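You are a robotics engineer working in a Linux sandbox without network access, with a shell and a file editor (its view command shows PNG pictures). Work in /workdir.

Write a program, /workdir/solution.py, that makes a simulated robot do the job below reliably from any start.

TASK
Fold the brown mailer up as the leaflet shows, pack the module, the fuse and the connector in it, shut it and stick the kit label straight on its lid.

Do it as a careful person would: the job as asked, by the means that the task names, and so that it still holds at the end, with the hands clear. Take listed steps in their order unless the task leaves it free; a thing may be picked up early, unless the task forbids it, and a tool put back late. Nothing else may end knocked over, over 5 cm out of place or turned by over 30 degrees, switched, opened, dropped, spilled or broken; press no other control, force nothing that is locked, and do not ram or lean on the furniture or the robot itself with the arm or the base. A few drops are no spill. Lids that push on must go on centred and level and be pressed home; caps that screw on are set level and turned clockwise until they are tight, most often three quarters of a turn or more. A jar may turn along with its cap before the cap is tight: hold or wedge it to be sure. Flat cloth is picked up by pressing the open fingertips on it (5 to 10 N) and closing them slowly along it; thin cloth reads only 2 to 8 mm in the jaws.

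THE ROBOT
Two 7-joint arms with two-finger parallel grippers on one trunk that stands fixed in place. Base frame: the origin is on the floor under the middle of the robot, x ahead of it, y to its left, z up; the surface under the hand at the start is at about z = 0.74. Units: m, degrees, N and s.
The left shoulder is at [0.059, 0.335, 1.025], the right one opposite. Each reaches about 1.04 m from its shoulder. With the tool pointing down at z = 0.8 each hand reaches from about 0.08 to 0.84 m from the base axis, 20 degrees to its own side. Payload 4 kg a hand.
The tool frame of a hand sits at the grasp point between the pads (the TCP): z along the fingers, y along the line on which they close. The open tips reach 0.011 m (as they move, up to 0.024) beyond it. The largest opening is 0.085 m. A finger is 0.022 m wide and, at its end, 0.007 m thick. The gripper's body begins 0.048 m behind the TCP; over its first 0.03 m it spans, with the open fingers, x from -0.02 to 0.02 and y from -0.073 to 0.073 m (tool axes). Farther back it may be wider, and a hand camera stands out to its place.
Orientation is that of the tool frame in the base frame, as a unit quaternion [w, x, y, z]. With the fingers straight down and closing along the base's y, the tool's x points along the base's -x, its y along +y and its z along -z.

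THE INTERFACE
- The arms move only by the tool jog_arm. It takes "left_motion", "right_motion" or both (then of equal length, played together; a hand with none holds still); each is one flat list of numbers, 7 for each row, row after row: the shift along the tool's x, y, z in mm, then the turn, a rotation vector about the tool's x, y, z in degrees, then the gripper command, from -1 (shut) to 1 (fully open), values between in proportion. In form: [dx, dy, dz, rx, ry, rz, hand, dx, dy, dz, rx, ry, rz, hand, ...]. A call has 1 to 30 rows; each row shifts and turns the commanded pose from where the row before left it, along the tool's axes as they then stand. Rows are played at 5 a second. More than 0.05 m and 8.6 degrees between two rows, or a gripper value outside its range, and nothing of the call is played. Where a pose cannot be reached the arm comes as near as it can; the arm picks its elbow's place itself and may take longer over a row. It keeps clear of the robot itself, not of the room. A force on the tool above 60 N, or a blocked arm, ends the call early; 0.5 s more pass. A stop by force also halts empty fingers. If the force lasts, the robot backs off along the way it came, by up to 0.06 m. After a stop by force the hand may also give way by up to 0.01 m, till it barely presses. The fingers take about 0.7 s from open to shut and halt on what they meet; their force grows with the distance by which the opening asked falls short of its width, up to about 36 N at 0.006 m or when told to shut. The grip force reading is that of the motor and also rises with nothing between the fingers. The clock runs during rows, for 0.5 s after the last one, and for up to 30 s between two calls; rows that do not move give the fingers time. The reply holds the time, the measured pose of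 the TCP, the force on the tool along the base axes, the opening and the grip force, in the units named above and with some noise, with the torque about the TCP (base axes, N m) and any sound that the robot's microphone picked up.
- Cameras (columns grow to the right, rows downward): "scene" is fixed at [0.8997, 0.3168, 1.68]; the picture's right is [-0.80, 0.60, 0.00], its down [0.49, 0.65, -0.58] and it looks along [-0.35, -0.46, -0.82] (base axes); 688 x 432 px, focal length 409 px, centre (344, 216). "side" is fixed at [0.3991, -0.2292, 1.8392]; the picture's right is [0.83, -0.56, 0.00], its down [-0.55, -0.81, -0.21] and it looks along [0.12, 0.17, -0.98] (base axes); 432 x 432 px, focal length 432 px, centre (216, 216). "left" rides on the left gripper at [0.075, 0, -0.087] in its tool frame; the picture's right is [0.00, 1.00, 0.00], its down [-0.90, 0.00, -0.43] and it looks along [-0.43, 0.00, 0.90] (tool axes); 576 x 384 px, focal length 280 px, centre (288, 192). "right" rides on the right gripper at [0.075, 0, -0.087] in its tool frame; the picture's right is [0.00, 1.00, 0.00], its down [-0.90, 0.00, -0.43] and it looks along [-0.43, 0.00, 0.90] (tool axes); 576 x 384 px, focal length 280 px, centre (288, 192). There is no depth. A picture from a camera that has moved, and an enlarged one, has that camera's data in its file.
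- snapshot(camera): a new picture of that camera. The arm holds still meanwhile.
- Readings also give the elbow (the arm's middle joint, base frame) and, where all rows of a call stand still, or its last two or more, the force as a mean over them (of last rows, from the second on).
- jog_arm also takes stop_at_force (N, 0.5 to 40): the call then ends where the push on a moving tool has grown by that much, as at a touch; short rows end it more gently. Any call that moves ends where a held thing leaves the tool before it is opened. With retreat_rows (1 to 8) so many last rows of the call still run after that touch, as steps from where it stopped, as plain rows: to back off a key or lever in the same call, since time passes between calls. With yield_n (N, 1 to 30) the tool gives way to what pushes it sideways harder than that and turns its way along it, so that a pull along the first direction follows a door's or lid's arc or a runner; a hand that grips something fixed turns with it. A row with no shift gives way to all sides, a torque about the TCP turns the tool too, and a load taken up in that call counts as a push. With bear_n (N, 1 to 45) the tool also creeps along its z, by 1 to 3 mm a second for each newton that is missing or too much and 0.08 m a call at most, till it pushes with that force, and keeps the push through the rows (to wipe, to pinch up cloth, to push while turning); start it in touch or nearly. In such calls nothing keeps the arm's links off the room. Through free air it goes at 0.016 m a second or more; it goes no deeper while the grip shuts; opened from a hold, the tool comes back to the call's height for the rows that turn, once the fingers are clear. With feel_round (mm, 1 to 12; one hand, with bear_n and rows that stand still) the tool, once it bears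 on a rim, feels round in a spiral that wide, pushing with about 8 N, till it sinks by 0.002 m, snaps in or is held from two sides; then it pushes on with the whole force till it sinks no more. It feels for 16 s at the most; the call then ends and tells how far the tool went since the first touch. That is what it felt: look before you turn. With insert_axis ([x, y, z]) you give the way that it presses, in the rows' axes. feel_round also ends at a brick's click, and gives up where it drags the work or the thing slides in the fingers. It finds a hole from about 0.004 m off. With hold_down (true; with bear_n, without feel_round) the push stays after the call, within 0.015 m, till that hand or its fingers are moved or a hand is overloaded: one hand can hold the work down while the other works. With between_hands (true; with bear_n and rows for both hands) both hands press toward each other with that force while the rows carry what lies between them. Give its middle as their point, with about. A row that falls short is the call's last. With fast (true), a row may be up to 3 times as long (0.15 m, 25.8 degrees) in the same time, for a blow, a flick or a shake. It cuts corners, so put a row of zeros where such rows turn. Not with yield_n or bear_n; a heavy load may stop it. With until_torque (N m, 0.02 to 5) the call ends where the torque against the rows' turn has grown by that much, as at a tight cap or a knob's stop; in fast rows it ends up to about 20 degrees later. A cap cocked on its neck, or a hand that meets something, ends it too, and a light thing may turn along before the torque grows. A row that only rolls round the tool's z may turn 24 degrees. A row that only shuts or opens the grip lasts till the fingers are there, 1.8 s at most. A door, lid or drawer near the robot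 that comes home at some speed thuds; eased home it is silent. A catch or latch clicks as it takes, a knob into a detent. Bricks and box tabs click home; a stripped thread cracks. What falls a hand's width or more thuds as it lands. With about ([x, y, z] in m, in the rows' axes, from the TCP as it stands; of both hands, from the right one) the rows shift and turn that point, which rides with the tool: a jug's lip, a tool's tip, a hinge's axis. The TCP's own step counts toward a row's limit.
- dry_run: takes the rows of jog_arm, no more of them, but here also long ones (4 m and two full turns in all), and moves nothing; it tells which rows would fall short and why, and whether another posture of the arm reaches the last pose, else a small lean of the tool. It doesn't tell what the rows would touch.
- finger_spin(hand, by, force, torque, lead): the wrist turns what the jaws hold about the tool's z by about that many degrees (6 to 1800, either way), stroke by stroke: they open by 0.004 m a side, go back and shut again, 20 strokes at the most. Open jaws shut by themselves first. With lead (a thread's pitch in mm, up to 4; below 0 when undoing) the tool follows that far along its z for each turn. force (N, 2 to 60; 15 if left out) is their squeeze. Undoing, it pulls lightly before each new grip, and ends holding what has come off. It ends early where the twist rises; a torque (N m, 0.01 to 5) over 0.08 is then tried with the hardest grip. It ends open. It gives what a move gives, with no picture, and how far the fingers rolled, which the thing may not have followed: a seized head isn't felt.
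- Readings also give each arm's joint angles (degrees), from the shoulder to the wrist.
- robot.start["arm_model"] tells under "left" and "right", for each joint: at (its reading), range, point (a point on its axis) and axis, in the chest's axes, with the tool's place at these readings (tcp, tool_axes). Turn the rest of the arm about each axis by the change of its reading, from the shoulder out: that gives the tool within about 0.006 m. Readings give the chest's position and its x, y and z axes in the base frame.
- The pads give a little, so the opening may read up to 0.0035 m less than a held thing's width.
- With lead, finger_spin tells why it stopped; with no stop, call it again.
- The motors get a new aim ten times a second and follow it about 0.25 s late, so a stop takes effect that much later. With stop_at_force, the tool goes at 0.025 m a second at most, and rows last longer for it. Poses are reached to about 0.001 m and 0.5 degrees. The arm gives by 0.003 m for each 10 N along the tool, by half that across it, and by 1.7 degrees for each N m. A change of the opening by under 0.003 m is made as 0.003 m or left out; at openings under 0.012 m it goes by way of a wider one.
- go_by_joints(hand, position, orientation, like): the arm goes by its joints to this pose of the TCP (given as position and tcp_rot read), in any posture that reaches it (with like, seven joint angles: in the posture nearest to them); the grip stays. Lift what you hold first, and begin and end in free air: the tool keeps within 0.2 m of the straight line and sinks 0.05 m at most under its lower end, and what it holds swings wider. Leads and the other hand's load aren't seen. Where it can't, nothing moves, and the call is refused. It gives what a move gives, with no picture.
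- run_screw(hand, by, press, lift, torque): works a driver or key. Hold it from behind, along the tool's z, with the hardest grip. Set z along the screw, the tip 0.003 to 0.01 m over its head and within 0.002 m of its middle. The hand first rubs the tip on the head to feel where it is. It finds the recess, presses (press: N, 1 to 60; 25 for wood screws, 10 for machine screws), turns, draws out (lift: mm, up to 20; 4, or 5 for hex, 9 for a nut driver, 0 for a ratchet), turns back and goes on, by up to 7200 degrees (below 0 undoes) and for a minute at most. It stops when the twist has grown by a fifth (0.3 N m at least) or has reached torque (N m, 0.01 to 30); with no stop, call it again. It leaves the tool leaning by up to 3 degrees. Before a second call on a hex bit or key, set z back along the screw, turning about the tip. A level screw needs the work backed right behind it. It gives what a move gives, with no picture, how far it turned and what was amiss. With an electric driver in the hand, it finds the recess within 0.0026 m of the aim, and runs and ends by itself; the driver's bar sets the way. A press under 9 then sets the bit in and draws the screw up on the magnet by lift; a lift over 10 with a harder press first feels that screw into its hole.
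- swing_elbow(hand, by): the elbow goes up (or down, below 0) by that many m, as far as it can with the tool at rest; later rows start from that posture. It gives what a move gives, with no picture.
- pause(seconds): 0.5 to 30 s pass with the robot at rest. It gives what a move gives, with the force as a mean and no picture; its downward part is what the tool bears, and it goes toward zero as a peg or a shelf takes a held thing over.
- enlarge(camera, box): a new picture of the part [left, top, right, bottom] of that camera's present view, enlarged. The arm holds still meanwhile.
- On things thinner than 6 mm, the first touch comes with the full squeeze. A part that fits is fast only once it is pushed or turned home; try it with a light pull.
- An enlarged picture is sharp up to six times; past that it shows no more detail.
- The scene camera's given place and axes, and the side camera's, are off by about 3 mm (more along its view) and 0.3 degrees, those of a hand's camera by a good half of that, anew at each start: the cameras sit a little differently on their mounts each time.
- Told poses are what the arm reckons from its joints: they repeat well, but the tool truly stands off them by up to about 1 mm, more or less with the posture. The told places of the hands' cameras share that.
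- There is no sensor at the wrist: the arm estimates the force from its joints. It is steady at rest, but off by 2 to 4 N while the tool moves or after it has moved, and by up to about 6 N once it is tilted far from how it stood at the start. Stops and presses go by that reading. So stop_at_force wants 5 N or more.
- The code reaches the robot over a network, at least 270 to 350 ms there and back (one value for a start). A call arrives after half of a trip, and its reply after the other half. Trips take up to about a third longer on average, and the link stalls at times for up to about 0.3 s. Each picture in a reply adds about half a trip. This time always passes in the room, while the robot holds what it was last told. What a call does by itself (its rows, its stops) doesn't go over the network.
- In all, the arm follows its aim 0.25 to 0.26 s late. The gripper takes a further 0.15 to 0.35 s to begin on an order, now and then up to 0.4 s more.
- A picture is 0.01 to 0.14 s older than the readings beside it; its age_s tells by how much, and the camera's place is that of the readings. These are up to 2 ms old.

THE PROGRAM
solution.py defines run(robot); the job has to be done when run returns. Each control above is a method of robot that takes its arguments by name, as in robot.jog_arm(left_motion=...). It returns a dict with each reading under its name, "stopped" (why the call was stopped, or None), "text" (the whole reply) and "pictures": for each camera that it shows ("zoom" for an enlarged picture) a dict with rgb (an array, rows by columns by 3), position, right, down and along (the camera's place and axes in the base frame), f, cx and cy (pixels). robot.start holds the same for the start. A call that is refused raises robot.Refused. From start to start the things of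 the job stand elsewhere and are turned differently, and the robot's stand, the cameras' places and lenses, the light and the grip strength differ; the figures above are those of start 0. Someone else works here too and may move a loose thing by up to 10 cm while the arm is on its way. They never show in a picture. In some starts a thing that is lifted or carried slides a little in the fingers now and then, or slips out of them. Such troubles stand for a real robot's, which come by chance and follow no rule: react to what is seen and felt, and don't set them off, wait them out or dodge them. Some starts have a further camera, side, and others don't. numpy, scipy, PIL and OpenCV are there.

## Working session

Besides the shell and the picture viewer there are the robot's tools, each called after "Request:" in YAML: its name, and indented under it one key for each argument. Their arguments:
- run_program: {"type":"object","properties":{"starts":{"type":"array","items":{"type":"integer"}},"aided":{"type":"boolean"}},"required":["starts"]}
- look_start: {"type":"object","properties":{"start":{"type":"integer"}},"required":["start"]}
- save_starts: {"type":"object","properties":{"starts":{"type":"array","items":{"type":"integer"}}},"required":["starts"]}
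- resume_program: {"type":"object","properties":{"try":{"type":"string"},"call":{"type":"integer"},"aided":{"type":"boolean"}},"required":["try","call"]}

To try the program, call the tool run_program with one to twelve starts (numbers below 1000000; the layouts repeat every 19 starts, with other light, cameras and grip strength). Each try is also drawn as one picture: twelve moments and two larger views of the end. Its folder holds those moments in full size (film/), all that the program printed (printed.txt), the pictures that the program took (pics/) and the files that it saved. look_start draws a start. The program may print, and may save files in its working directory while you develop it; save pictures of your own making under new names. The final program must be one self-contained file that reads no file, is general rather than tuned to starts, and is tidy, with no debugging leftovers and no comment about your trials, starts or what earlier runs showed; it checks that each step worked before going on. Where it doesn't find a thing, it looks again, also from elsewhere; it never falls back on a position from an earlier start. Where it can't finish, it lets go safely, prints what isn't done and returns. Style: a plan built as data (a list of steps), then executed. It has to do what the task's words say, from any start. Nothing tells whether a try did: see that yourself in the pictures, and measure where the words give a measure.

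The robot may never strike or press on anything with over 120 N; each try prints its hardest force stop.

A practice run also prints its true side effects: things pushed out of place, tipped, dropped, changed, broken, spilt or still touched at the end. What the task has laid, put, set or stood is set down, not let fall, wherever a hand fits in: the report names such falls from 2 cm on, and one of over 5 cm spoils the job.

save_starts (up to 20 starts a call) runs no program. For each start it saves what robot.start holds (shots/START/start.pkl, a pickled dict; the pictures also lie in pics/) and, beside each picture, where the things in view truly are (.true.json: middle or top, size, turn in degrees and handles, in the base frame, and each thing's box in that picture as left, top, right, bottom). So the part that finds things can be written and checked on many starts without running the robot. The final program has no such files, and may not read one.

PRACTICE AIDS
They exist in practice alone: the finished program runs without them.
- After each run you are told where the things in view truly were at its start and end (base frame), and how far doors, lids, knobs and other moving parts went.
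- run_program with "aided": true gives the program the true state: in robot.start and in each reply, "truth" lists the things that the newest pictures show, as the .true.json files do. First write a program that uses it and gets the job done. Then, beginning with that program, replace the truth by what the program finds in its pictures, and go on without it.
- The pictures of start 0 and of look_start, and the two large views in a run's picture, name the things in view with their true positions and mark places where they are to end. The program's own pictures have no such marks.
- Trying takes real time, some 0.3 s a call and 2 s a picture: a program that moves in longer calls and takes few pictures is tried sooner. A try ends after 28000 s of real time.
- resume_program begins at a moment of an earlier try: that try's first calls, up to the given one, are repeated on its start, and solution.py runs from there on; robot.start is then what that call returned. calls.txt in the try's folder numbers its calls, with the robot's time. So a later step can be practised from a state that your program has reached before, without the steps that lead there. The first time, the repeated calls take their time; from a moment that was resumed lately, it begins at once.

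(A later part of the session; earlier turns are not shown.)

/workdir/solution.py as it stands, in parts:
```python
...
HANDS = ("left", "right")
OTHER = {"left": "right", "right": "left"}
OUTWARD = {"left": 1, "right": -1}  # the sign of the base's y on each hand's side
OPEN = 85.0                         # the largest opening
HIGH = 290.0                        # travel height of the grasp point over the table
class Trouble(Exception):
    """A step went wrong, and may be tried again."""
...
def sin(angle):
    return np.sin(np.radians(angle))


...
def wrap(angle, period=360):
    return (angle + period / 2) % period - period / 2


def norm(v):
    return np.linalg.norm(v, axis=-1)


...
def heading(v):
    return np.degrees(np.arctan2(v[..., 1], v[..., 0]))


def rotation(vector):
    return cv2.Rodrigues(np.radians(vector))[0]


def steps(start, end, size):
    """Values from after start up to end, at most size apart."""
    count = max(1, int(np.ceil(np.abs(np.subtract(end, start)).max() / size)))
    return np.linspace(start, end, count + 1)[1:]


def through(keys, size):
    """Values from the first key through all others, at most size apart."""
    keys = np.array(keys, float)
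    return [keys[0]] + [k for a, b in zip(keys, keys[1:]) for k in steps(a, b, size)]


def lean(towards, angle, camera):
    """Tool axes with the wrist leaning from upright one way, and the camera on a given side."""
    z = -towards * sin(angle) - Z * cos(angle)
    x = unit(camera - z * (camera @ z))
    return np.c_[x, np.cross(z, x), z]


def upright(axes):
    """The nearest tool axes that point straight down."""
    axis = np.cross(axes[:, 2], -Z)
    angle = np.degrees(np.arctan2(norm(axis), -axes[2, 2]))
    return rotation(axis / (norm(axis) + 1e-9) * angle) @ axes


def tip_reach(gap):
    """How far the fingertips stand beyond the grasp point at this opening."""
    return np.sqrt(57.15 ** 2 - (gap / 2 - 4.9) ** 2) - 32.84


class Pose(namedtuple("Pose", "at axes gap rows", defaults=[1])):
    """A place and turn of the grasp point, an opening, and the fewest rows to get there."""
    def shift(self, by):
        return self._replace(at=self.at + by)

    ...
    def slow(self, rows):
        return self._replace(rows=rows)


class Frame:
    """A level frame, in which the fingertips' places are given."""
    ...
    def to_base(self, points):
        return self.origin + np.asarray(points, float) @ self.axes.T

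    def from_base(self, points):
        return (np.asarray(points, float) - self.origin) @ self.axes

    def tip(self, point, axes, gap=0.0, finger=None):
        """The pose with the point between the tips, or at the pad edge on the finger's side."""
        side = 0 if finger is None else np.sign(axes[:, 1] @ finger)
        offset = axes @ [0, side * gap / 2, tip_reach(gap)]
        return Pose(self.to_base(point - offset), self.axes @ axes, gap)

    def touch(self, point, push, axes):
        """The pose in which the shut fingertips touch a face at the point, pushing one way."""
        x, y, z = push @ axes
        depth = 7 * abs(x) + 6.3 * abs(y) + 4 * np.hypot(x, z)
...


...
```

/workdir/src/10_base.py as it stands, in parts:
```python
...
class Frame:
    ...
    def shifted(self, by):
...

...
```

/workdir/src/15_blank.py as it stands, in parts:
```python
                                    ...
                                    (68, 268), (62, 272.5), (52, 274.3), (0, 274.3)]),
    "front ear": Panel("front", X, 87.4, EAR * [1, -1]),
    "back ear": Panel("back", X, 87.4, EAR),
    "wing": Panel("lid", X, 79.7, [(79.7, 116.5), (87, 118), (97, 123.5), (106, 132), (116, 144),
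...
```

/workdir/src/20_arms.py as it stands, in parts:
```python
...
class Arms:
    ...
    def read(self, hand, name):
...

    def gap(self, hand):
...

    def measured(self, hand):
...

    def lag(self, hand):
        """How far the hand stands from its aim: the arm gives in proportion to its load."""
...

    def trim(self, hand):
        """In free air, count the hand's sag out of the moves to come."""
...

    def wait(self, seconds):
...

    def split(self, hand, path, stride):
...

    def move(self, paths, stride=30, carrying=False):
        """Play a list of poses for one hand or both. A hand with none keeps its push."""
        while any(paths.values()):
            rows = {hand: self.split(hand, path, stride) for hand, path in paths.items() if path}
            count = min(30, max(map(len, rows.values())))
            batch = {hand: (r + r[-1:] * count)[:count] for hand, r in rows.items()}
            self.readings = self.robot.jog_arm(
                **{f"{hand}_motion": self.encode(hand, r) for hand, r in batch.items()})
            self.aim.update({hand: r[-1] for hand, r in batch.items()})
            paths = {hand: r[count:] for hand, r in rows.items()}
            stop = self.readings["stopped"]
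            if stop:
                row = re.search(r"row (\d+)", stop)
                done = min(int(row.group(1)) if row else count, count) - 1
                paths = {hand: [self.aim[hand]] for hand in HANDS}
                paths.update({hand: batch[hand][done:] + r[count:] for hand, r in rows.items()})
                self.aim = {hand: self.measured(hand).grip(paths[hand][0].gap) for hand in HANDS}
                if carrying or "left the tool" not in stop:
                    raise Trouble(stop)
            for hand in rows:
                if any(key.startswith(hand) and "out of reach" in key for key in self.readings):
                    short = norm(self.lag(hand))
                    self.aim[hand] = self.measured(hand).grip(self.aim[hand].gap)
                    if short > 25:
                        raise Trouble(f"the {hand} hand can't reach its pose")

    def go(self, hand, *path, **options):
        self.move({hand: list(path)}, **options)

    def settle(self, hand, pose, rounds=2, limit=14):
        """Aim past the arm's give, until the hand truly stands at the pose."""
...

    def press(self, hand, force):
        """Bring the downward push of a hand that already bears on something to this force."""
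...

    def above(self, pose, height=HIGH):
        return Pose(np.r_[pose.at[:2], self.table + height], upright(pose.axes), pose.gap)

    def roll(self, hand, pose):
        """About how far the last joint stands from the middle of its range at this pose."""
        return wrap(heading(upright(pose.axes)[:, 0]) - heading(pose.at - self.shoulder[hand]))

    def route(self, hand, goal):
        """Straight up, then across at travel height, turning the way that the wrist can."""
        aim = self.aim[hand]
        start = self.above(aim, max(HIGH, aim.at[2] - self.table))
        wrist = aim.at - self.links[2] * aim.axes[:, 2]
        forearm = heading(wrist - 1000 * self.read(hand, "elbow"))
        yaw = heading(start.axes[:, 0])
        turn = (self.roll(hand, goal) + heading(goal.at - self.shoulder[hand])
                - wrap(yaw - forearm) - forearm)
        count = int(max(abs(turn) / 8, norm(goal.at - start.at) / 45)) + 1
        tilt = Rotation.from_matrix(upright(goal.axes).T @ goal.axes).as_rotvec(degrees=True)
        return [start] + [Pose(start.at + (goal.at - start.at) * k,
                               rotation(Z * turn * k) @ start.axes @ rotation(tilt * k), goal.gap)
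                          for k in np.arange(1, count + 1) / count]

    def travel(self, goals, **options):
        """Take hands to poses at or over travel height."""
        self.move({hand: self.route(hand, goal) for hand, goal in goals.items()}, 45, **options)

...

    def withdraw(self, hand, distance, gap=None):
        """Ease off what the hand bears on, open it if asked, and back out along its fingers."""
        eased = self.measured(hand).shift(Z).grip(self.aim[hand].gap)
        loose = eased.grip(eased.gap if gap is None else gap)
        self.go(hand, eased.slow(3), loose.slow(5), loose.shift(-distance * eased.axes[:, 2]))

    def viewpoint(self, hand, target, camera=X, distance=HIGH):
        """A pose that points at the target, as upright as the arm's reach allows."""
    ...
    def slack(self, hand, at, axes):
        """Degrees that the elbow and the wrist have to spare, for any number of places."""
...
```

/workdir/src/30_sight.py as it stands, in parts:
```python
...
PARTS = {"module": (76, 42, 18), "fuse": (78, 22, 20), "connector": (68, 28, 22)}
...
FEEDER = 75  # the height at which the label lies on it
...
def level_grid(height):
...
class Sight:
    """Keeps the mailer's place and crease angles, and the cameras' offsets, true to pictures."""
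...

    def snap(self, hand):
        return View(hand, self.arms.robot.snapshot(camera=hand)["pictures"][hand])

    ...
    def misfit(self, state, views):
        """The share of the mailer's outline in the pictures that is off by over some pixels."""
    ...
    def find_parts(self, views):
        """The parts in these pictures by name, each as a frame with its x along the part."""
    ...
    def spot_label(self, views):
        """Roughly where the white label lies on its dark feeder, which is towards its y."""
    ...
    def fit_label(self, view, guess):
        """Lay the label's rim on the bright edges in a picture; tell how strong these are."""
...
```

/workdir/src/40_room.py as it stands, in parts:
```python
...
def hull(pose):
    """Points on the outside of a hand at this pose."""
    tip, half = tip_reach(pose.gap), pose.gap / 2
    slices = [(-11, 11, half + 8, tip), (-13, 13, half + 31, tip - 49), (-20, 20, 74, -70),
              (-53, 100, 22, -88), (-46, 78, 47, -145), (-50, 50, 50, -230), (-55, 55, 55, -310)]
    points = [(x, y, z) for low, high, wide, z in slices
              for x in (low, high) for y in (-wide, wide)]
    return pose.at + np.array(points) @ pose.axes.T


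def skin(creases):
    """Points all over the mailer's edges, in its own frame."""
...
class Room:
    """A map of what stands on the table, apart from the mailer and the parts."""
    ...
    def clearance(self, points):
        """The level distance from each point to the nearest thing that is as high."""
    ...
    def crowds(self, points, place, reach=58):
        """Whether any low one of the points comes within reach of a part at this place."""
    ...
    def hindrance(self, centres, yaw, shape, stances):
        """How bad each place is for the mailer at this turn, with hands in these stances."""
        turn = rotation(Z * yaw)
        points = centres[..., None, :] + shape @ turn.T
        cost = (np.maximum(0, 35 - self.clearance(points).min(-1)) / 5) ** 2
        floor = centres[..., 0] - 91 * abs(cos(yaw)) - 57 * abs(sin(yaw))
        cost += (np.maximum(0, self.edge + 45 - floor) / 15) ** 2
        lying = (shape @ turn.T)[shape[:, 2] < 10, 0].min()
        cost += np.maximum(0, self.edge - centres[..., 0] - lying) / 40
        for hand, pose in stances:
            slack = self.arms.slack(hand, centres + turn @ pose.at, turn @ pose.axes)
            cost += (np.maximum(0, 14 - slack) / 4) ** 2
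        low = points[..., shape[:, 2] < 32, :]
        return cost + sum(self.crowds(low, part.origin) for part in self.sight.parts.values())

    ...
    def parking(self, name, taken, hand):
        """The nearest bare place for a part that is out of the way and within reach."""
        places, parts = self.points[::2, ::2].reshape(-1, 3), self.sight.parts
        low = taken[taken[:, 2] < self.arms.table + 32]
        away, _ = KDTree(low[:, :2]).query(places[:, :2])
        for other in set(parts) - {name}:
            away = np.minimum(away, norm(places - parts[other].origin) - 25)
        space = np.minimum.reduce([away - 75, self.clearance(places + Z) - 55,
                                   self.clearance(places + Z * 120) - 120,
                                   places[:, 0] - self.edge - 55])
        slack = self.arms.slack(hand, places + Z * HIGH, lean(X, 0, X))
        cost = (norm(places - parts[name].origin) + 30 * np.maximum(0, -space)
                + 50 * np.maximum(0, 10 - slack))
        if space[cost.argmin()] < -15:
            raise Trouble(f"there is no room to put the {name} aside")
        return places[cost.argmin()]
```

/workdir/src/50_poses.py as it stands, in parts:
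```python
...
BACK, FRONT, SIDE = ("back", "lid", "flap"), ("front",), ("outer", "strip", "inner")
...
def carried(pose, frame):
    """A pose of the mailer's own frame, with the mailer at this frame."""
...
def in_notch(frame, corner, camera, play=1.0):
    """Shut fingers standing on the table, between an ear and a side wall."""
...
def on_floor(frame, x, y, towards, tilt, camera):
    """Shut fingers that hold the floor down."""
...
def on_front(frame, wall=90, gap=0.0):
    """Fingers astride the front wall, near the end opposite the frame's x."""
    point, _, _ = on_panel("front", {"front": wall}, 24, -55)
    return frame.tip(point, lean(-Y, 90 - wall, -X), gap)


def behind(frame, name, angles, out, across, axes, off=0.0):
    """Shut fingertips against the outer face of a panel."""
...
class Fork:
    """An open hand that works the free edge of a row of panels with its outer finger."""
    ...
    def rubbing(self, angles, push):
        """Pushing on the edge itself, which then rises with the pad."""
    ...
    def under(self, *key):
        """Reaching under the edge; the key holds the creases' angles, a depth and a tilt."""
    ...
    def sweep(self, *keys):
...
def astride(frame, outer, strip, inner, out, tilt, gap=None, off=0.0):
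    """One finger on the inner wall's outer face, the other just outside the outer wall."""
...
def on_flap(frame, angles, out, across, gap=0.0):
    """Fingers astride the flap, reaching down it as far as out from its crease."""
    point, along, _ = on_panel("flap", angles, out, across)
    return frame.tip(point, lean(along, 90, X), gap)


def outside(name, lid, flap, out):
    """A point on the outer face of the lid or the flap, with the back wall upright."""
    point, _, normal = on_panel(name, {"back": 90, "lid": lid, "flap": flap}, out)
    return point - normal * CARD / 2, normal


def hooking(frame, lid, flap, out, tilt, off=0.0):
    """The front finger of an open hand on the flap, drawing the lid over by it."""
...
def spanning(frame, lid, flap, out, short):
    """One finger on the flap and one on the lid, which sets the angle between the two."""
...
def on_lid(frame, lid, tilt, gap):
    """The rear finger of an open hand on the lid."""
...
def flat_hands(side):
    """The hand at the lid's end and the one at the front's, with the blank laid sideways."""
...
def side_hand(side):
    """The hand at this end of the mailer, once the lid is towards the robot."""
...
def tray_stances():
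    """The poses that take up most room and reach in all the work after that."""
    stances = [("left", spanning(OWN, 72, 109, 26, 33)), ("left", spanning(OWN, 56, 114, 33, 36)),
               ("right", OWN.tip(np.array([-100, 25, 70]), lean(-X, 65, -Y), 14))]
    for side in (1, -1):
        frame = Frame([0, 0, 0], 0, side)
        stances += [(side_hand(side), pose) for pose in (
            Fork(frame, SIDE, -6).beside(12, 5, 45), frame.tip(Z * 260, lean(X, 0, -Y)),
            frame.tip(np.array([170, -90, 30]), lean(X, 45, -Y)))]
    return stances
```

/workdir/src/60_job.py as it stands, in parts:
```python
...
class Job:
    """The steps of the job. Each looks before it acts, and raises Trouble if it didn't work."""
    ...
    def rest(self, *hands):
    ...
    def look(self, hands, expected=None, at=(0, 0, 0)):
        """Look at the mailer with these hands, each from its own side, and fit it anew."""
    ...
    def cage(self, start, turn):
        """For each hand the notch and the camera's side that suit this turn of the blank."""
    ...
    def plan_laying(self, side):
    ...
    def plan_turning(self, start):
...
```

```bash
cd /workdir && python3 - <<'E'
s=open('src/20_arms.py').read()
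s=s.replace("def move(self, paths, stride=30, carrying=False):","def move(self, paths, stride=30):")
s=s.replace('''if carrying or "left the tool" not in stop:''','''if "left the tool" not in stop:  # the steps check their own holds''')
s=s.replace('''    def go(self, hand, *path, **options):
        self.move({hand: list(path)}, **options)''','''    def go(self, hand, *path):
        self.move({hand: list(path)})''')
a=s.index('    def above('); b=s.index('    def roll(')
s=s[:a]+'''    def above(self, hand, pose, height=HIGH):
        """Upright over a pose, drawn in towards the shoulder as far as the reach demands."""
        at, axes = np.r_[pose.at[:2], self.table + height], upright(pose.axes)
        way = np.linspace(at, np.r_[self.shoulder[hand][:2], at[2]], 80)[:30]
        return Pose(way[np.argmax(self.slack(hand, way, axes) > 5)], axes, pose.gap)

'''+s[b:]
s=s.replace('''"""Straight up, then across at travel height, turning the way that the wrist can."""''','''"""Straight up to the goal's height, then across, turning the way that the wrist can."""''')
s=s.replace("start = self.above(aim, max(HIGH, aim.at[2] - self.table))","start = self.above(hand, aim, max(goal.at[2], aim.at[2]) - self.table)")
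a=s.index('    def travel('); b=s.index('    def withdraw(')
s=s[:a]+'''    def travel(self, goals):
        self.move({hand: self.route(hand, goal) for hand, goal in goals.items()}, 45)

    def approach(self, hand, *path):
        """Travel to over the first pose, then follow the poses through free air."""
        self.travel({hand: self.above(hand, path[0])})
        self.go(hand, *path, path[-1])
        self.trim(hand)

'''+s[b:]
open('src/20_arms.py','w').write(s)
s=open('src/40_room.py').read()
s=s.replace("(-20, 20, 74, -70),","(-20, 20, 61 + half / 3, -70),").replace('''(-13, 13, half + 31, tip - 49), (-20''','''(-13, 13, half + 31, tip - 49),
              (-20''').replace('''-70),
              (-53, 100, 22, -88), (-46, 78, 47, -145), (-50''','''-70), (-53, 100, 22, -88), (-46, 78, 47, -145),
              (-50''')
s=s.replace("        return cost + sum(self.crowds(low, part.origin) for part in self.sight.parts.values())","        cost += 0.5 * sum(self.crowds(low, part.origin) for part in self.sight.parts.values())\n        return cost + (centres[..., 1] / 120) ** 2")
open('src/40_room.py','w').write(s)
s=open('src/50_poses.py').read()
s=s.replace("[-100, 25, 70]","[-60, 25, 70]").replace("[170, -90, 30]","[150, -88, 30]")
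open('src/50_poses.py','w').write(s)
E
cat >> src/60_job.py <<'E'
    def clear_way(self):
        """Put aside the parts that lie where the mailer or the hands will need to be."""
        self.rest(*HANDS)
        plans = {side: self.plan_laying(side) for side in (1, -1)}
        self.side = min(plans, key=lambda side: plans[side][0])
        _, frames, taken = plans[self.side]
        self.put_aside(np.vstack([taken, self.plan_turning(frames[-1])[2]]))

    def put_aside(self, taken):
        """Move the parts that lie among these points, and tell whether there were any."""
        names = [name for name in PARTS if self.room.crowds(taken, self.sight.parts[name].origin)]
        for name in names:
            hand, part = self.pick(name)
            spot = Frame(self.room.parking(name, taken, hand), part.yaw)
            self.set_down(hand, name, spot.tip(Z * (PARTS[name][2] - 10), lean(X, 0, X)), 40)
            self.sight.parts[name] = spot
        return bool(names)

    def lay_sideways(self):
        """Turn the flat blank between both hands until its lid points to one side."""
        arms = self.arms
        self.look(HANDS)
        _, frames, taken = self.plan_laying(self.side)
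        self.put_aside(taken)
        notches = self.cage(frames[0], wrap(frames[-1].yaw - frames[0].yaw))

        def caged(frame, play):
            return {hand: in_notch(frame, *notch, play) for hand, notch in notches.items()}

        arms.travel({hand: arms.above(hand, pose, 230) for hand, pose in caged(frames[0], 6).items()})
        self.glance(*HANDS)
        start = self.sight.frame()
        if norm(start.origin - frames[0].origin) > 8:
            raise Trouble("the blank has been moved")
        arms.move({hand: [pose.shift(Z * 12).slow(2)] for hand, pose in caged(start, 6).items()})
        for hand in HANDS:
            arms.trim(hand)
        arms.move({hand: [pose.slow(3)] for hand, pose in caged(start, 6).items()})
        arms.move({hand: [caged(start, 1.5)[hand].slow(3)]
                   + [caged(frame, 1.5)[hand] for frame in frames[1:]] for hand in HANDS})
        arms.move({hand: [pose.shift(Z).slow(2), pose.shift(Z * 40)]
                   for hand, pose in caged(frames[-1], 6).items()})
        self.check_moved(frames[-1], HANDS)

    def check_moved(self, goal, hands):
        self.sight.state.update(x=goal.origin[0], y=goal.origin[1], yaw=goal.yaw)
        self.look(hands)
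        frame = self.sight.frame()
        if norm(frame.origin - goal.origin) > 15 or abs(wrap(frame.yaw - goal.yaw)) > 8:
            raise Trouble("the mailer didn't follow the hands")

    def turn_to_robot(self):
        """Lead the mailer round by its front wall until the lid is towards the robot."""
        hand = side_hand(-self.side)
        self.look(HANDS)
        _, frames, taken = self.plan_turning(self.sight.frame())
        self.put_aside(taken)
        self.hold_front(hand, self.side, 0)
        if norm(self.sight.frame().origin - frames[0].origin) > 8:
            raise Trouble("the mailer has been moved")
        grip = on_front(Frame(Z * 0.5, 0, self.side))
        self.arms.go(hand, *[carried(grip, frame) for frame in frames])
        self.let_go(hand)
        self.check_moved(frames[-1], HANDS)

    # ---- holding

    def glance(self, *hands):
        """Fit the mailer anew from where the hands are, in case it has been moved."""
        self.sight.update([self.sight.snap(hand) for hand in hands])

    def hover(self, hand, pose_on):
        """Go over a pose that depends on the mailer's place, and see that place from there."""
        for _ in range(3):
            pose = pose_on()
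            self.arms.travel({hand: self.arms.above(hand, pose).grip(OPEN)})
            self.glance(hand)
            if norm(pose_on().at - pose.at) < 15:
                return pose_on()
        raise Trouble("the mailer doesn't stay put")

    def let_go(self, hand):
        self.arms.withdraw(hand, 50, max(30, self.arms.aim[hand].gap))
        self.arms.travel({hand: self.arms.above(hand, self.arms.aim[hand])})

    def bear(self, hand, pose, force):
        """From just over a pose, go down on what is there and keep pushing on it."""
        self.arms.go(hand, pose.shift(Z * 2).slow(2), pose.shift(-Z * 10).slow(4))
        self.arms.press(hand, force)

    def hold_floor(self, hand, stance, force):
        self.rest(OTHER[hand])
        pose = self.hover(hand, lambda: on_floor(self.sight.frame(self.side), *stance))
        self.arms.approach(hand, pose.shift(Z * 200), pose.shift(Z * 14))
        self.bear(hand, pose, force)

    def hold_front(self, hand, side, down=10):
        """Pinch the front wall far from the given end, set it upright and push it down."""
        arms = self.arms
        self.rest(OTHER[hand])
        pose = self.hover(hand, lambda: on_front(self.sight.frame(side),
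                                                 self.sight.state["front"], 34))
        arms.approach(hand, pose.shift(Z * 50))
        shut = on_front(self.sight.frame(side), self.sight.state["front"])
        arms.go(hand, pose.slow(3), pose, shut.slow(6))
        if not 1.2 < arms.gap(hand) < 6:
            raise Trouble("the fingers missed the front wall")
        grip = on_front(self.sight.frame(side))
        arms.go(hand, grip.slow(3), grip.shift(-Z * down).slow(3))
        return grip

    # ---- folding

    def require(self, what, key, low, high):
        if not low <= self.sight.state[key] <= high:
            raise Trouble(f"{what} stands at {self.sight.state[key]:.0f} degrees")

    def overfold(self, hand, pose_at, start, top, back):
        """Bend a crease well past square and keep it there, since card springs back."""
        self.arms.go(hand, *[pose_at(angle) for angle in through([start, top], 6)])
        self.arms.settle(hand, pose_at(top))
        self.arms.wait(6)
        self.arms.go(hand, *[pose_at(angle) for angle in steps(top, back, 8)])

    def lift_edge(self, hand, fork, angles, pushes):
        """Raise a flat edge by the pad's friction until it stays high enough to get under."""
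        arms = self.arms
        beside = fork.beside(6, 0, 7)
        arms.approach(hand, fork.beside(8, 200, 7), fork.beside(8, 10, 7))
        arms.go(hand, beside.shift(-Z * 4).slow(4), beside.shift(-Z * 4))
        fork.frame = fork.frame.shifted(Z * (arms.measured(hand).at - beside.at)[2])
        arms.go(hand, fork.beside(5, -1, 7).slow(2), fork.beside(-pushes[0], -1, 7).slow(4))
        shares = np.linspace(0, 1, 15)
        arms.go(hand, *[fork.rubbing(np.multiply(angles, share), push) for share, push in
                        zip(shares, np.interp(shares, np.linspace(0, 1, len(pushes)), pushes))])
        arms.wait(3)
        arms.go(hand, *[fork.rubbing(np.multiply(angles, share), push)
                        for share, push in ((0.8, 0.7 * pushes[-1]), (0.6, 0), (0.45, -6))],
                fork.beside(8, 4.5, 38))

    def raise_back(self):
        arms, sight = self.arms, self.sight
        hand, holder = flat_hands(self.side)
        self.hold_floor(holder, (0, -32, -Y, 50, -X), 40)
        self.look([hand], at=(0, 60, 0))
        if sight.state.get("back", 0) < 30:
            fork = Fork(sight.frame(self.side), BACK, 0)
            self.lift_edge(hand, fork, (5, 28, 9), [4, 4])
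            keys = [(0, 10, 0, 22, 38), (8, 20, 2, 22, 45), (30, 27, 2, 22, 20), (50, 27, 2, 22, 5),
                    (104, 27, 2, 22, 0)]
            arms.go(hand, fork.under(*keys[0]).slow(3), *fork.sweep(*keys))
            arms.wait(3)
            arms.go(hand, *fork.sweep(keys[-1], (55, 10, 2, 22, 0)))
            self.look([hand], {"back": 58, "lid": 0, "flap": 0}, (0, 120, 0))
            self.require("the back wall", "back", 30, 110)
        frame = sight.frame(self.side)

        def pushing(angle):
            axes = lean(Y, np.interp(angle, [90, 130], [45, 32]), Y)
            return behind(frame, "back", {"back": angle}, 42, 0, axes)

        start, outward = min(50, sight.state["back"] - 5), frame.axes @ Y
        arms.approach(hand, pushing(start).shift(outward * 150 + Z * 150),
                      pushing(start).shift(outward * 100), pushing(start).shift(outward * 10))
        self.overfold(hand, pushing, start, 154, 80)
        arms.go(hand, pushing(80).shift(outward * 60), pushing(80).shift(outward * 120 + Z * 100))
        arms.withdraw(holder, 50)
        self.look(HANDS, {"back": 89, "lid": -3, "flap": 0})
        self.require("the back wall", "back", 80, 100)

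    def raise_front(self):
        arms, sight = self.arms, self.sight
        holder, hand = flat_hands(self.side)
        self.hold_floor(holder, (60, 13, X, 30, -Y), 50)
        self.look([hand], at=(0, -60, 0))
        frame = sight.frame(self.side)
        fork, wall = Fork(frame, FRONT, -28), sight.state.get("front", 0)
        if wall < 15:
            self.lift_edge(hand, Fork(frame, FRONT, 25), [42], [14, 14, 12, 7])
            arms.go(hand, fork.beside(8, 4.5, 38))
        else:
            arms.approach(hand, fork.beside(8, 200, 7), fork.beside(8, 4.5, 38))
        keys = [(15, 12, 38), (45, 12, 20), (90, 12, 5), (110, 12, 15), (137, 12, 35)]
        arms.go(hand, fork.under(*keys[0]).slow(3), *fork.sweep(*keys))
        self.overfold(hand, lambda angle: fork.under(angle, 12, 35), 137, 152, 137)
        arms.go(hand, *fork.sweep(keys[4], keys[3], (75, 12, 10)))
        arms.withdraw(holder, 50)
        self.look(HANDS, {"front": 89})
        self.require("the front wall", "front", 78, 100)

    def fold_ears(self, side):
        arms, sight, hand = self.arms, self.sight, side_hand(side)
        self.hold_front(OTHER[hand], side)
        self.look([hand], {"front": 90})
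        frame = sight.frame(side)
        for name, across, swing in (("back ear", 76.5, -20), ("front ear", -76.5, 0)):
            def pushing(angle, off=0):
                axes = rotation(Z * swing) @ lean(X, 45, -Y)
                return behind(frame, name, {**sight.angles(side), name: angle}, 42, across, axes, off)

            start, outward = pushing(-30, 10), frame.axes @ X
            arms.approach(hand, start.shift(outward * 30 + Z * 200), start.shift(outward * 25 + Z * 10))
            arms.go(hand, start)
            self.overfold(hand, pushing, -30, 155, 80)
            arms.go(hand, pushing(80).shift(outward * 50 + Z * 15))
        self.look([hand], {("back ear", side): 90, ("front ear", side): 90})
        self.let_go(OTHER[hand])
        for name in ("back ear", "front ear"):
            self.require(f"the {name}", (name, side), 65, 125)

    def raise_side(self, side):
        """Tip the tray to get under a side wall, stand it up and bend its two upper creases."""
        arms, sight, hand = self.arms, self.sight, side_hand(side)
        holder = OTHER[hand]
        grip = self.hold_front(holder, side)
        self.look([hand], {"front": 90})
        fork = Fork(sight.frame(side), SIDE, -6)
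        keys = [(5, 3, 3, 22, 45), (25, 7, 7, 27, 40), (45, 4, 4, 30, 30), (75, 4, 4, 33, 15),
                (88, 6, 6, 33, 12), (90, 45, 10, 33, 12), (90, 80, 12, 33, 12), (90, 100, 12, 33, 12)]
        arms.approach(hand, fork.beside(15, 200, 45), fork.beside(15, 70, 45))
        arms.go(holder, grip.slow(2), grip.shift(Z * 32).slow(4))
        arms.go(hand, fork.beside(12, 5, 45), fork.under(*keys[0]).slow(4))
        arms.go(holder, grip.slow(4), grip.shift(-Z * 10).slow(2))
        arms.go(hand, *fork.sweep(*keys))
        arms.wait(4)
        arms.go(hand, *fork.sweep(keys[-1], (85, 55, 5, 33, 12), (45, 45, 0, 30, 15)))
        self.look([hand], {("outer", side): 52, ("strip", side): 52, ("inner", side): 12})
        self.let_go(holder)
        self.require("the side wall", ("outer", side), 35, 95)

    def roll_side(self, side):
        """Roll a side wall in over the ears until its tabs click into the floor."""
        arms, sight, hand = self.arms, self.sight, side_hand(side)
        self.hold_front(OTHER[hand], side)
        self.look([hand], {"front": 90})
        frame = sight.frame(side)
        now = [sight.state[name, side] for name in SIDE]
        arms.approach(hand, astride(frame, *now, 30, 40, 60, 50).shift(Z * 60),
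                      astride(frame, *now, 30, 40, 60, 50), astride(frame, *now, 30, 40, 60, 8))
        arms.go(hand, *[astride(frame, angle, 58, 15, 30, 40, 60) for angle in steps(45, 90, 5)])
        keys = [(90, 58, 15, 30, 40), (90, 90, 20, 32, 30), (90, 95, 45, 44, 12), (90, 92, 62, 48, 3),
                (90, 85, 80, 47, 0)]
        arms.go(hand, *[astride(frame, *key).slow(2) for key in through(keys, 9)])

        def on_wall(height, gap, x=87.4):
            return frame.tip(np.array([x, -6, height]), lean(X, 0, -Y)).grip(gap)

        arms.go(hand, on_wall(13, 6).slow(6), on_wall(6, 6).slow(4))
        for _ in range(4):
            arms.go(hand, on_wall(7, 26).slow(4), *[on_wall(z, 0) for z in (7, 8, 9, 10, 11, 12, 12)])
            if arms.gap(hand) < 11:
                break
        else:
            raise Trouble("the inner wall doesn't close up to the outer one")
        arms.go(hand, on_wall(0, 0).slow(6), on_wall(8, 0).slow(2), on_wall(8, 30).slow(5),
                on_wall(90, 30))
        arms.go(hand, on_wall(90, 0, 85.5).slow(5), on_wall(66, 0, 85.5), on_wall(48, 0, 85.5).slow(8),
                on_wall(66, 0, 85.5).slow(3))
        self.look([hand], {(name, side): 90 for name in SIDE})
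        self.let_go(OTHER[hand])
        self.require("the side wall", ("outer", side), 82, 98)
        for name in SIDE + ("front ear", "back ear"):
            sight.lock((name, side))

E
cat > src/70_pack.py <<'E'
    # ---- the parts

    def seek(self, name):
        """Look for a part where it last was, then all over the table."""
        last = self.sight.parts[name].origin
        for x, y in [last[:2], (450, 330), (620, 200), (400, 60), (450, -150)]:
            hand = "left" if y > -120 else "right"
            self.rest(OTHER[hand])
            found = self.sight.find_parts([self.view(hand, np.array([x, y, last[2]]))])
            self.sight.parts.update(found)
            if name in found:
                return
        raise Trouble(f"the {name} isn't to be seen")

    def pick(self, name):
        """Take a part by its long sides; gives the hand, and the part's frame as it is held."""
        arms, sight = self.arms, self.sight
        _, width, height = PARTS[name]
        for _ in range(4):
            known = sight.parts[name]
            hand = "left" if known.origin[1] > -120 else "right"
            away = heading(known.origin - arms.shoulder[hand])
            part = Frame(known.origin, away + wrap(known.yaw - away, 180))
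            self.rest(OTHER[hand])
            hover = arms.viewpoint(hand, part.origin, part.axes @ X, 150)
            arms.approach(hand, hover)
            seen = sight.find_parts([sight.snap(hand)]).get(name)
            if seen is None:
                self.seek(name)
                continue
            sight.parts[name] = seen
            if norm(seen.origin - known.origin) < 25:
                break
        else:
            raise Trouble(f"the {name} doesn't stay put")
        part = Frame(seen.origin, part.yaw + wrap(seen.yaw - part.yaw, 180))
        grasp = part.tip(Z * (height - 11), lean(X, 0, X), width)
        arms.go(hand, grasp.grip(width + 18).shift(Z * 40).slow(4))
        arms.trim(hand)
        arms.go(hand, grasp.grip(width + 18).slow(4), grasp.grip(0).slow(6),
                grasp.grip(0).shift(Z * 35).slow(3))
        self.check_held(hand, name)
        return hand, part

    def check_held(self, hand, name):
        if not min(PARTS[name][1:]) - 8 < self.arms.gap(hand) < PARTS[name][1] + 6:
            raise Trouble(f"the {name} isn't in the fingers")

    def set_down(self, hand, name, pose, height, via=None):
        """Carry a part to a pose, no higher than need be, and let it go there."""
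        arms = self.arms
        width = arms.gap(hand)
        pose = pose.shift(pose.axes[:, 2] * (tip_reach(0) - tip_reach(width)))
        over = pose.shift(Z * height)
        mailer = KDTree(self.sight.frame().to_base(skin(self.sight.state)))
        first = over if via is None else over.shift(via)
        points = np.vstack([hull(step) - Z * 12 for step in arms.route(hand, first)])
        if mailer.query(points)[0].min() < 25 or self.room.clearance(points).min() < 10:
            arms.travel({hand: arms.above(hand, first)})
        else:
            arms.travel({hand: first})
        arms.go(hand, first, over)
        arms.trim(hand)
        self.check_held(hand, name)
        arms.go(hand, pose.shift(Z * 14), pose.slow(4))
        self.check_held(hand, name)
        arms.go(hand, pose.grip(width + 9).slow(5), over.grip(width + 9))

    def pack(self, name, x):
        """Set a part crosswise on the floor, the hand leaning clear of the walls and the lid."""
        length, width, height = PARTS[name]
        self.look(["left"], at=(0, -60, 0))
        hand, _ = self.pick(name)
        frame, tilt = self.sight.frame(), 14 * np.sign(x)
        axes = rotation(X * 5) @ lean(-X, tilt, -Y)
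        z = CARD + 1 + height - 11 + width / 2 * abs(sin(tilt)) + length / 2 * sin(5)
        via = frame.axes @ [190 * OUTWARD[hand] - x, -40, 0]
        self.set_down(hand, name, frame.tip(np.array([x, 2, z]), axes), 75, via)
        self.arms.go(hand, self.arms.aim[hand].shift(frame.axes @ [0, -25, 60]))
        if name not in self.packed(hand):
            raise Trouble(f"the {name} isn't in the tray")

    def packed(self, hand):
        view = self.view(hand, self.sight.frame().to_base(-Y * 60))
        self.sight.update([view])
        frame = self.sight.frame()
        return [name for name, part in self.sight.find_parts([view]).items()
                if (abs(frame.from_base(part.origin)[:2]) < [70, 30]).all()]

    # ---- the lid

    def fold_wing(self, side):
        arms, sight, hand = self.arms, self.sight, side_hand(side)
        holder = OTHER[hand]
        self.rest(hand)
        grip = self.pinch_flap(holder, -side, -10)
        arms.go(holder, grip.shift(-Z * 8).slow(3))
        frame, angles = sight.frame(side), sight.angles(side)

        def pushing(angle, off=0):
            return behind(frame, "wing", {**angles, "wing": angle}, 39, 180.5, lean(X, 55, -Y), off)

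        start, outward = pushing(0, 12), frame.axes @ X
        arms.approach(hand, start.shift(outward * 70 + Z * 100), start.shift(outward * 50 + Z * 10))
        arms.go(hand, start)
        self.overfold(hand, pushing, 0, 152, 80)
        arms.go(hand, pushing(80).shift(outward * 70 + Z * 10))
        self.let_go(holder)
        self.look(HANDS, {("wing", side): 92})
        self.require("the lid's wing", ("wing", side), 75, 120)

    def pinch_flap(self, hand, side, out):
        arms, sight = self.arms, self.sight
        self.look([hand])
        frame, angles = sight.frame(side), sight.angles()
        wide, shut = on_flap(frame, angles, out, 25, 40), on_flap(frame, angles, out, 25)
        arms.travel({hand: arms.above(hand, wide, HIGH + 20)})
        arms.go(hand, wide.shift(wide.axes[:, 2] * (out - 75)).slow(2))
        arms.trim(hand)
        arms.go(hand, wide, wide, shut.slow(6))
        if not 1.2 < arms.gap(hand) < 7:
            raise Trouble("the fingers missed the flap")
        return shut

    def hold_rim(self, side):
        """Bear on the top of a side wall, out of the lid's way."""
        hand = side_hand(side)
        self.look([hand])
        frame = self.sight.frame(side)
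        pose = frame.tip(np.array([93.5, 0, 62]), lean(X, 30, X), OPEN)
        self.arms.approach(hand, pose.shift(frame.axes @ [60, 0, 170]),
                           pose.shift(frame.axes @ [8, 0, 22]))
        self.bear(hand, pose, 25)

    def fold_flap(self):
        arms, sight = self.arms, self.sight
        self.rest("left")
        self.hold_rim(-1)
        self.pinch_flap("left", 1, 12)
        frame, now = sight.frame(), sight.angles()

        def bending(lid, flap, gap=0):
            return on_flap(frame, {"back": 89, "lid": lid, "flap": flap}, 12, 25, gap)

        keys = [(now["lid"] + now["back"] - 89, now["flap"]), (-6, 20), (-12, 45), (-15, 72)]
        arms.go("left", *[bending(*key) for key in through(keys, 5)])
        arms.wait(5)
        loose = bending(-5, 44, 24)
        arms.go("left", *[bending(*key) for key in steps((-15, 72), (-5, 44), 5)], loose.slow(5),
                loose.shift(-60 * loose.axes[:, 2]))
        self.look(["left"], {"flap": 39})
        self.let_go("right")
        self.require("the flap", "flap", 25, 75)

    def shut_lid(self):
        """Draw the lid over by its flap, lead the flap in behind the front wall, press it home."""
        arms, sight = self.arms, self.sight
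        self.rest("left")
        self.hold_rim(-1)
        self.look(["left"])
        frame, now = sight.frame(), sight.angles()
        hooks = [(now["lid"] + now["back"] - 90, now["flap"], 47, 0), (12, 52, 46, 0), (24, 66, 44, 0),
                 (30, 82, 42, 0), (36, 98, 40, 0), (44, 112, 38, 10)]
        spans = [(44, 112, 38, 45), (56, 114, 33, 36), (64, 114, 29, 33), (72, 109, 26, 33)]
        pushes = [(72, 28, 36), (73, 20, 56), (80, 10, 66), (90, 3, 66)]
        arms.approach("left", hooking(frame, *hooks[0]).shift(Z * 50), hooking(frame, *hooks[0], 8))
        arms.go("left", *[hooking(frame, *key) for key in through(hooks, 4)],
                *[spanning(frame, *key) for key in through(spans, 2.5)[1:]],
                *[on_lid(frame, *key) for key in through(pushes, 2.5)[1:]])
        home = on_lid(frame, *pushes[-1])
        arms.go("left", home.shift(-Z * 5).slow(4))
        arms.wait(6)
        arms.go("left", home.shift(Z * 10).slow(4))
        self.let_go("right")
        self.look(HANDS, {"back": 90, "lid": 90, "flap": 92})
        self.require("the lid", "lid", 84, 97)

    # ---- the label

    def label_grasp(self):
        """The hand, and the swing and tilt with which it best gets at a free corner."""
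        arms, options = self.arms, []
        mailer = KDTree(self.sight.frame().to_base(skin(self.sight.state)))
        for hand in HANDS:
            frame = Frame(self.label.origin, self.label.yaw, 1 if hand == "right" else -1)
            for swing in (0, -15, -30, -45):
                for tilt in (75, 70, 65):
                    poses = [at_corner(frame, swing, tilt, 24, back) for back in (0, 50)]
                    points = np.vstack([hull(pose)[8:] for pose in poses])
                    spare = [min(arms.slack(hand, pose.at, pose.axes) for pose in poses),
                             self.room.clearance(points[points[:, 2] > arms.table + 80]).min() / 3,
                             mailer.query(points)[0].min() / 3 - 10]
                    options.append((min(*spare, 8) + swing / 15 + tilt / 4, hand, swing, tilt))
        return max(options)[1:]

    def take_label(self):
        arms, sight = self.arms, self.sight
        hand = "right" if self.label.origin[1] < 0 else "left"
        self.rest(OTHER[hand])
        for distance in (HIGH - FEEDER, 150):
            view = self.view(hand, self.label.to_base(Y * 25), X, distance)
            guess = sight.spot_label([view])
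            if guess is None:
                raise Trouble("the label isn't on its feeder")
            self.label, strength = sight.fit_label(view, guess)
        if strength < 0.35:
            raise Trouble("the label's edges aren't clear")
        self.rest(hand)
        hand, swing, tilt = self.grasp = self.label_grasp()
        frame = Frame(self.label.origin, self.label.yaw, 1 if hand == "right" else -1)
        arms.approach(hand, at_corner(frame, swing, 35, 24, 80).shift(Z * 120),
                      at_corner(frame, swing, 55, 24, 80).shift(Z * 30),
                      at_corner(frame, swing, tilt, 24, 50))
        shut = at_corner(frame, swing, tilt)
        arms.go(hand, at_corner(frame, swing, tilt, 24).slow(4), shut.slow(6))
        arms.go(hand, *[shut.shift(frame.axes @ [0, -back, up]).slow(4)
                        for back, up in ((2, 5), (5, 15), (10, 60))])

    def stick_label(self):
        arms, sight = self.arms, self.sight
        hand, swing, _ = self.grasp
        pin = OTHER[hand]
        self.look([pin])
        mailer = sight.frame()
        frame = Frame(mailer.to_base([0, 1.6, 59]), mailer.yaw + 180, 1 if hand == "right" else -1)

        def laying(back, height, gap=0):
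            return at_corner(frame, swing, 65, gap, back, -Z).shift(Z * height)

        def dab(x, y):
            return frame.touch(np.array([x, y, 0]), -Z, lean(-X, 20, -X))

        over = laying(-7, 110)
        arms.travel({hand: over._replace(axes=over.axes)})
        arms.go(hand, laying(-7, 90))
        arms.trim(hand)
        arms.approach(pin, dab(-22, 0).shift(Z * 110))
        arms.go(hand, laying(-8, 40).slow(4), laying(-4, 25).slow(3), laying(-1, 11).slow(3))
        arms.go(pin, dab(-22, 0).shift(Z * 15), dab(-22, 0).shift(-Z * 6).slow(4))
        arms.go(hand, laying(-1, 11, 14).slow(5), laying(13, 11, 14).slow(4), laying(38, 11, 14).slow(4),
                laying(80, 60, 14))
        self.rest(hand)
        for x in (-36, -12, 12, 36):
            arms.go(pin, *[dab(x, y).shift(Z * z).slow(2) for y in (22, 0, -22) for z in (8, -5, -5, 8)])
        self.rest(pin)
        self.look(HANDS)


E
cat >> src/50_poses.py <<'E'
def at_corner(label, swing, tilt, gap=0.0, back=0.0, finger=None):
    """Nearly level fingers at a free corner of the label, or drawn back from it."""
    way = rotation(Z * swing) @ X
    axes = lean(way, tilt, np.cross(Z, way))
    return label.tip(np.array([22, -24, 0]) + way * back, axes, gap, finger)


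E
python3 - <<'E'
s=open('/workdir/src/30_sight.py').read()
s=s.replace('''    def snap(self''','''    def lock(self, key):
        self.state[key] = 90
        self.loose.discard(key)

    def snap(self''')
open('/workdir/src/30_sight.py','w').write(s)
E
cat > src/80_plan.py <<'E'
# ---------------------------------------------------------------- the plan

PLAN = [
    ("find the mailer, the parts and the label", Job.survey),
    ("make room to work", Job.clear_way),
    ("lay the blank sideways", Job.lay_sideways),
    ("raise the back wall", Job.raise_back),
    ("raise the front wall", Job.raise_front),
    ("turn the lid towards the robot", Job.turn_to_robot),
    ("fold in the first two ears", Job.fold_ears, 1),
    ("fold in the other two ears", Job.fold_ears, -1),
    ("raise the first side wall", Job.raise_side, -1),
    ("raise the other side wall", Job.raise_side, 1),
    ("roll in the first side wall", Job.roll_side, 1),
    ("roll in the other side wall", Job.roll_side, -1),
    ("pack the module", Job.pack, "module", 0),
    ("pack the fuse", Job.pack, "fuse", -53),
    ("pack the connector", Job.pack, "connector", 53),
    ("fold the lid's first wing", Job.fold_wing, 1),
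    ("fold the lid's other wing", Job.fold_wing, -1),
    ("fold the flap", Job.fold_flap),
    ("shut the lid", Job.shut_lid),
    ("take the label", Job.take_label),
    ("stick the label on the lid", Job.stick_label),
]
E
cat > src/95_dev.py <<'E'


import pickle, time, traceback, os, glob
class Spy:
    def __init__(s,r):
        s.r=r; s.Refused=r.Refused; s.n=0; s.T={}; s.f=open('log.txt','w'); s.start=r.start; s.t=0; s.note(r.start); s.fresh={}
    def note(s,r):
        s.fresh={t['name']:t for t in r.get('truth',[]) or []}; s.T.update(s.fresh); s.t=r.get('time_s',s.t)
    def log(s,*a): print(*a,file=s.f,flush=True)
    def __getattr__(s,k):
        def f(**kw):
            r=getattr(s.r,k)(**kw); s.n+=1
            if k in('snapshot','enlarge'): s.note(r)
            else:
                s.t=r.get('time_s',s.t)
                if r.get('stopped'): s.log(f'  #{s.n} STOP',r['stopped'][:110])
                if r.get('heard'): s.log(f'  #{s.n} heard',r['heard'])
                for key in r:
                    if 'out of reach' in key: s.log(f'  #{s.n}',key,r[key])
            return r
        return f
def short(k): return k[0].upper() if k in('back','lid','front') else 'T' if k=='flap' else ''.join(w[0] for w in k[0].split())+'+-'[k[1]<0]
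def truth_of(T,k):
    n={'back':'back wall','front':'front wall','lid':'lid','flap':'tuck flap'}.get(k) or ('right ' if k[1]>0 else 'left ')+{'outer':'outer wall','strip':'wall top','inner':'inner wall','wing':'lid wing'}.get(k[0],k[0])
    return T.get('brown mailer '+n,{}).get('now')
def run(robot):
    spy=Spy(robot); first=0
    if 'arm_model' not in robot.start or robot.start.get('time_s',0)>1 or RESUME:
        st=pickle.load(open('/workdir/shots/0/start.pkl','rb')); spy.start={**st,**robot.pause(seconds=0.5)}
    job=Job(spy); arms=job.arms
    if RESUME:
        d=pickle.load(open('/workdir/runs/'+RESUME,'rb')); first=d['i']; spy.n=d['n']+1
        job.sight.state,job.sight.loose=d['state'],d['loose']; job.sight.parts={k:Frame(*v) for k,v in d['parts'].items()}
        job.label=Frame(*d['label']); job.side=d['side']; arms.aim={h:Pose(*p) for h,p in d['aim'].items()}; job.__dict__.update(d['more'])
        job.room=Room.__new__(Room); job.room.__dict__.update(arms=arms,sight=job.sight,points=level_grid(740),edge=d['edge'],distance=d['distance'].astype(float))
    def save(i):
        if job.room is None: return
        S=job.sight; pickle.dump(dict(i=i,n=spy.n,state=S.state,loose=S.loose,parts={k:(v.origin,v.yaw) for k,v in S.parts.items()},label=(job.label.origin,job.label.yaw),side=job.side,aim={h:tuple(p) for h,p in arms.aim.items()},edge=job.room.edge,distance=job.room.distance.astype(np.int16),more={k:v for k,v in job.__dict__.items() if k not in('arms','sight','room','label','side')}),open(f'state{i}.pkl','wb'))
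    upd=Sight.update; pend={}
    snap0=Sight.snap
    def snap(self,h):
        v=snap0(self,h); pend.update(spy.fresh); return v
    def update(self,views,expected=None):
        before=dict(self.state); loose=set(self.loose); t=time.time()
        try: upd(self,views,expected)
        finally:
            s=self.state; m=pend.get('brown mailer'); f=lambda v:'?' if v is None else f'{v:.0f}'
            pickle.dump((before,loose,expected,s,dict(pend)),open(f'fit{spy.n}.pkl','wb'))
            e='' if not m else f"err {s['x']-1000*m['centre'][0]:.1f} {s['y']-1000*m['centre'][1]:.1f} {wrap(s['yaw']-m['yaw']):.1f}"+(f" TILT {m['tilt']}" if m['tilt'] else '')
            spy.log(f"  #{spy.n} {''.join(v.hand[0] for v in views)} ({s['x']:.0f},{s['y']:.0f},{s['yaw']:.0f}) {e} mis {1000*self.misfit(s,views):.0f}",*[f"{short(k)}{f(s.get(k))}/{f(truth_of(pend,k))}" for k in sorted(self.loose,key=str)]); pend.clear()
    Sight.update=update; Sight.snap=snap
    def lg(tag,h): spy.log(f'  #{spy.n} {tag} {h} lag',np.round(arms.lag(h),1).tolist(),'F',np.round(arms.read(h,'force')).tolist(),'gap',round(arms.gap(h),1))
    job.lg=lg; job.log=spy.log
    for i,(text,action,*args) in enumerate(PLAN):
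        if i<first or i>LAST: continue
        job.__dict__.pop('lg'); job.__dict__.pop('log'); save(i); job.lg=lg; job.log=spy.log
        spy.log(f'== {i} {text} #{spy.n} t={spy.t:.0f}')
        for attempt in range(TRIES):
            try: action(job,*args); break
            except Trouble as e:
                spy.log(f'  #{spy.n} TROUBLE',e,[f.name for f in traceback.extract_tb(e.__traceback__)][1:]); print(i,'trouble:',e)
                if attempt==TRIES-1: return
                job.recover()
        if i==0: spy.log('  parts',{k:v.origin[:2].round().tolist() for k,v in job.sight.parts.items()},'edge',job.room.edge)
    job.__dict__.pop('lg'); job.__dict__.pop('log'); save(LAST+1); spy.log(f'== end #{spy.n} t={spy.t:.0f}')
E
cat > build.sh <<'E'
#!/bin/bash
# usage: build.sh LAST TRIES [RESUME]
cd /workdir; cat src/[1-8]*.py src/95_dev.py > solution.py; echo "LAST=$1; TRIES=$2; RESUME='$3'" >> solution.py; python3 -c "
import ast;ast.parse(open('solution.py').read())"; python3 -m pyflakes solution.py 2>/dev/null | grep -v 'imported but\|multiple imports'
E
chmod +x build.sh; mv src/99_collect.py dev/; ./build.sh 20 1; wc -l src/*
```

```text
  130 src/10_base.py
   64 src/15_blank.py
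  171 src/20_arms.py
  266 src/30_sight.py
  125 src/40_room.py
  149 src/50_poses.py
  347 src/60_job.py
  248 src/70_pack.py
   25 src/80_plan.py
   65 src/95_dev.py
 1590 total
```

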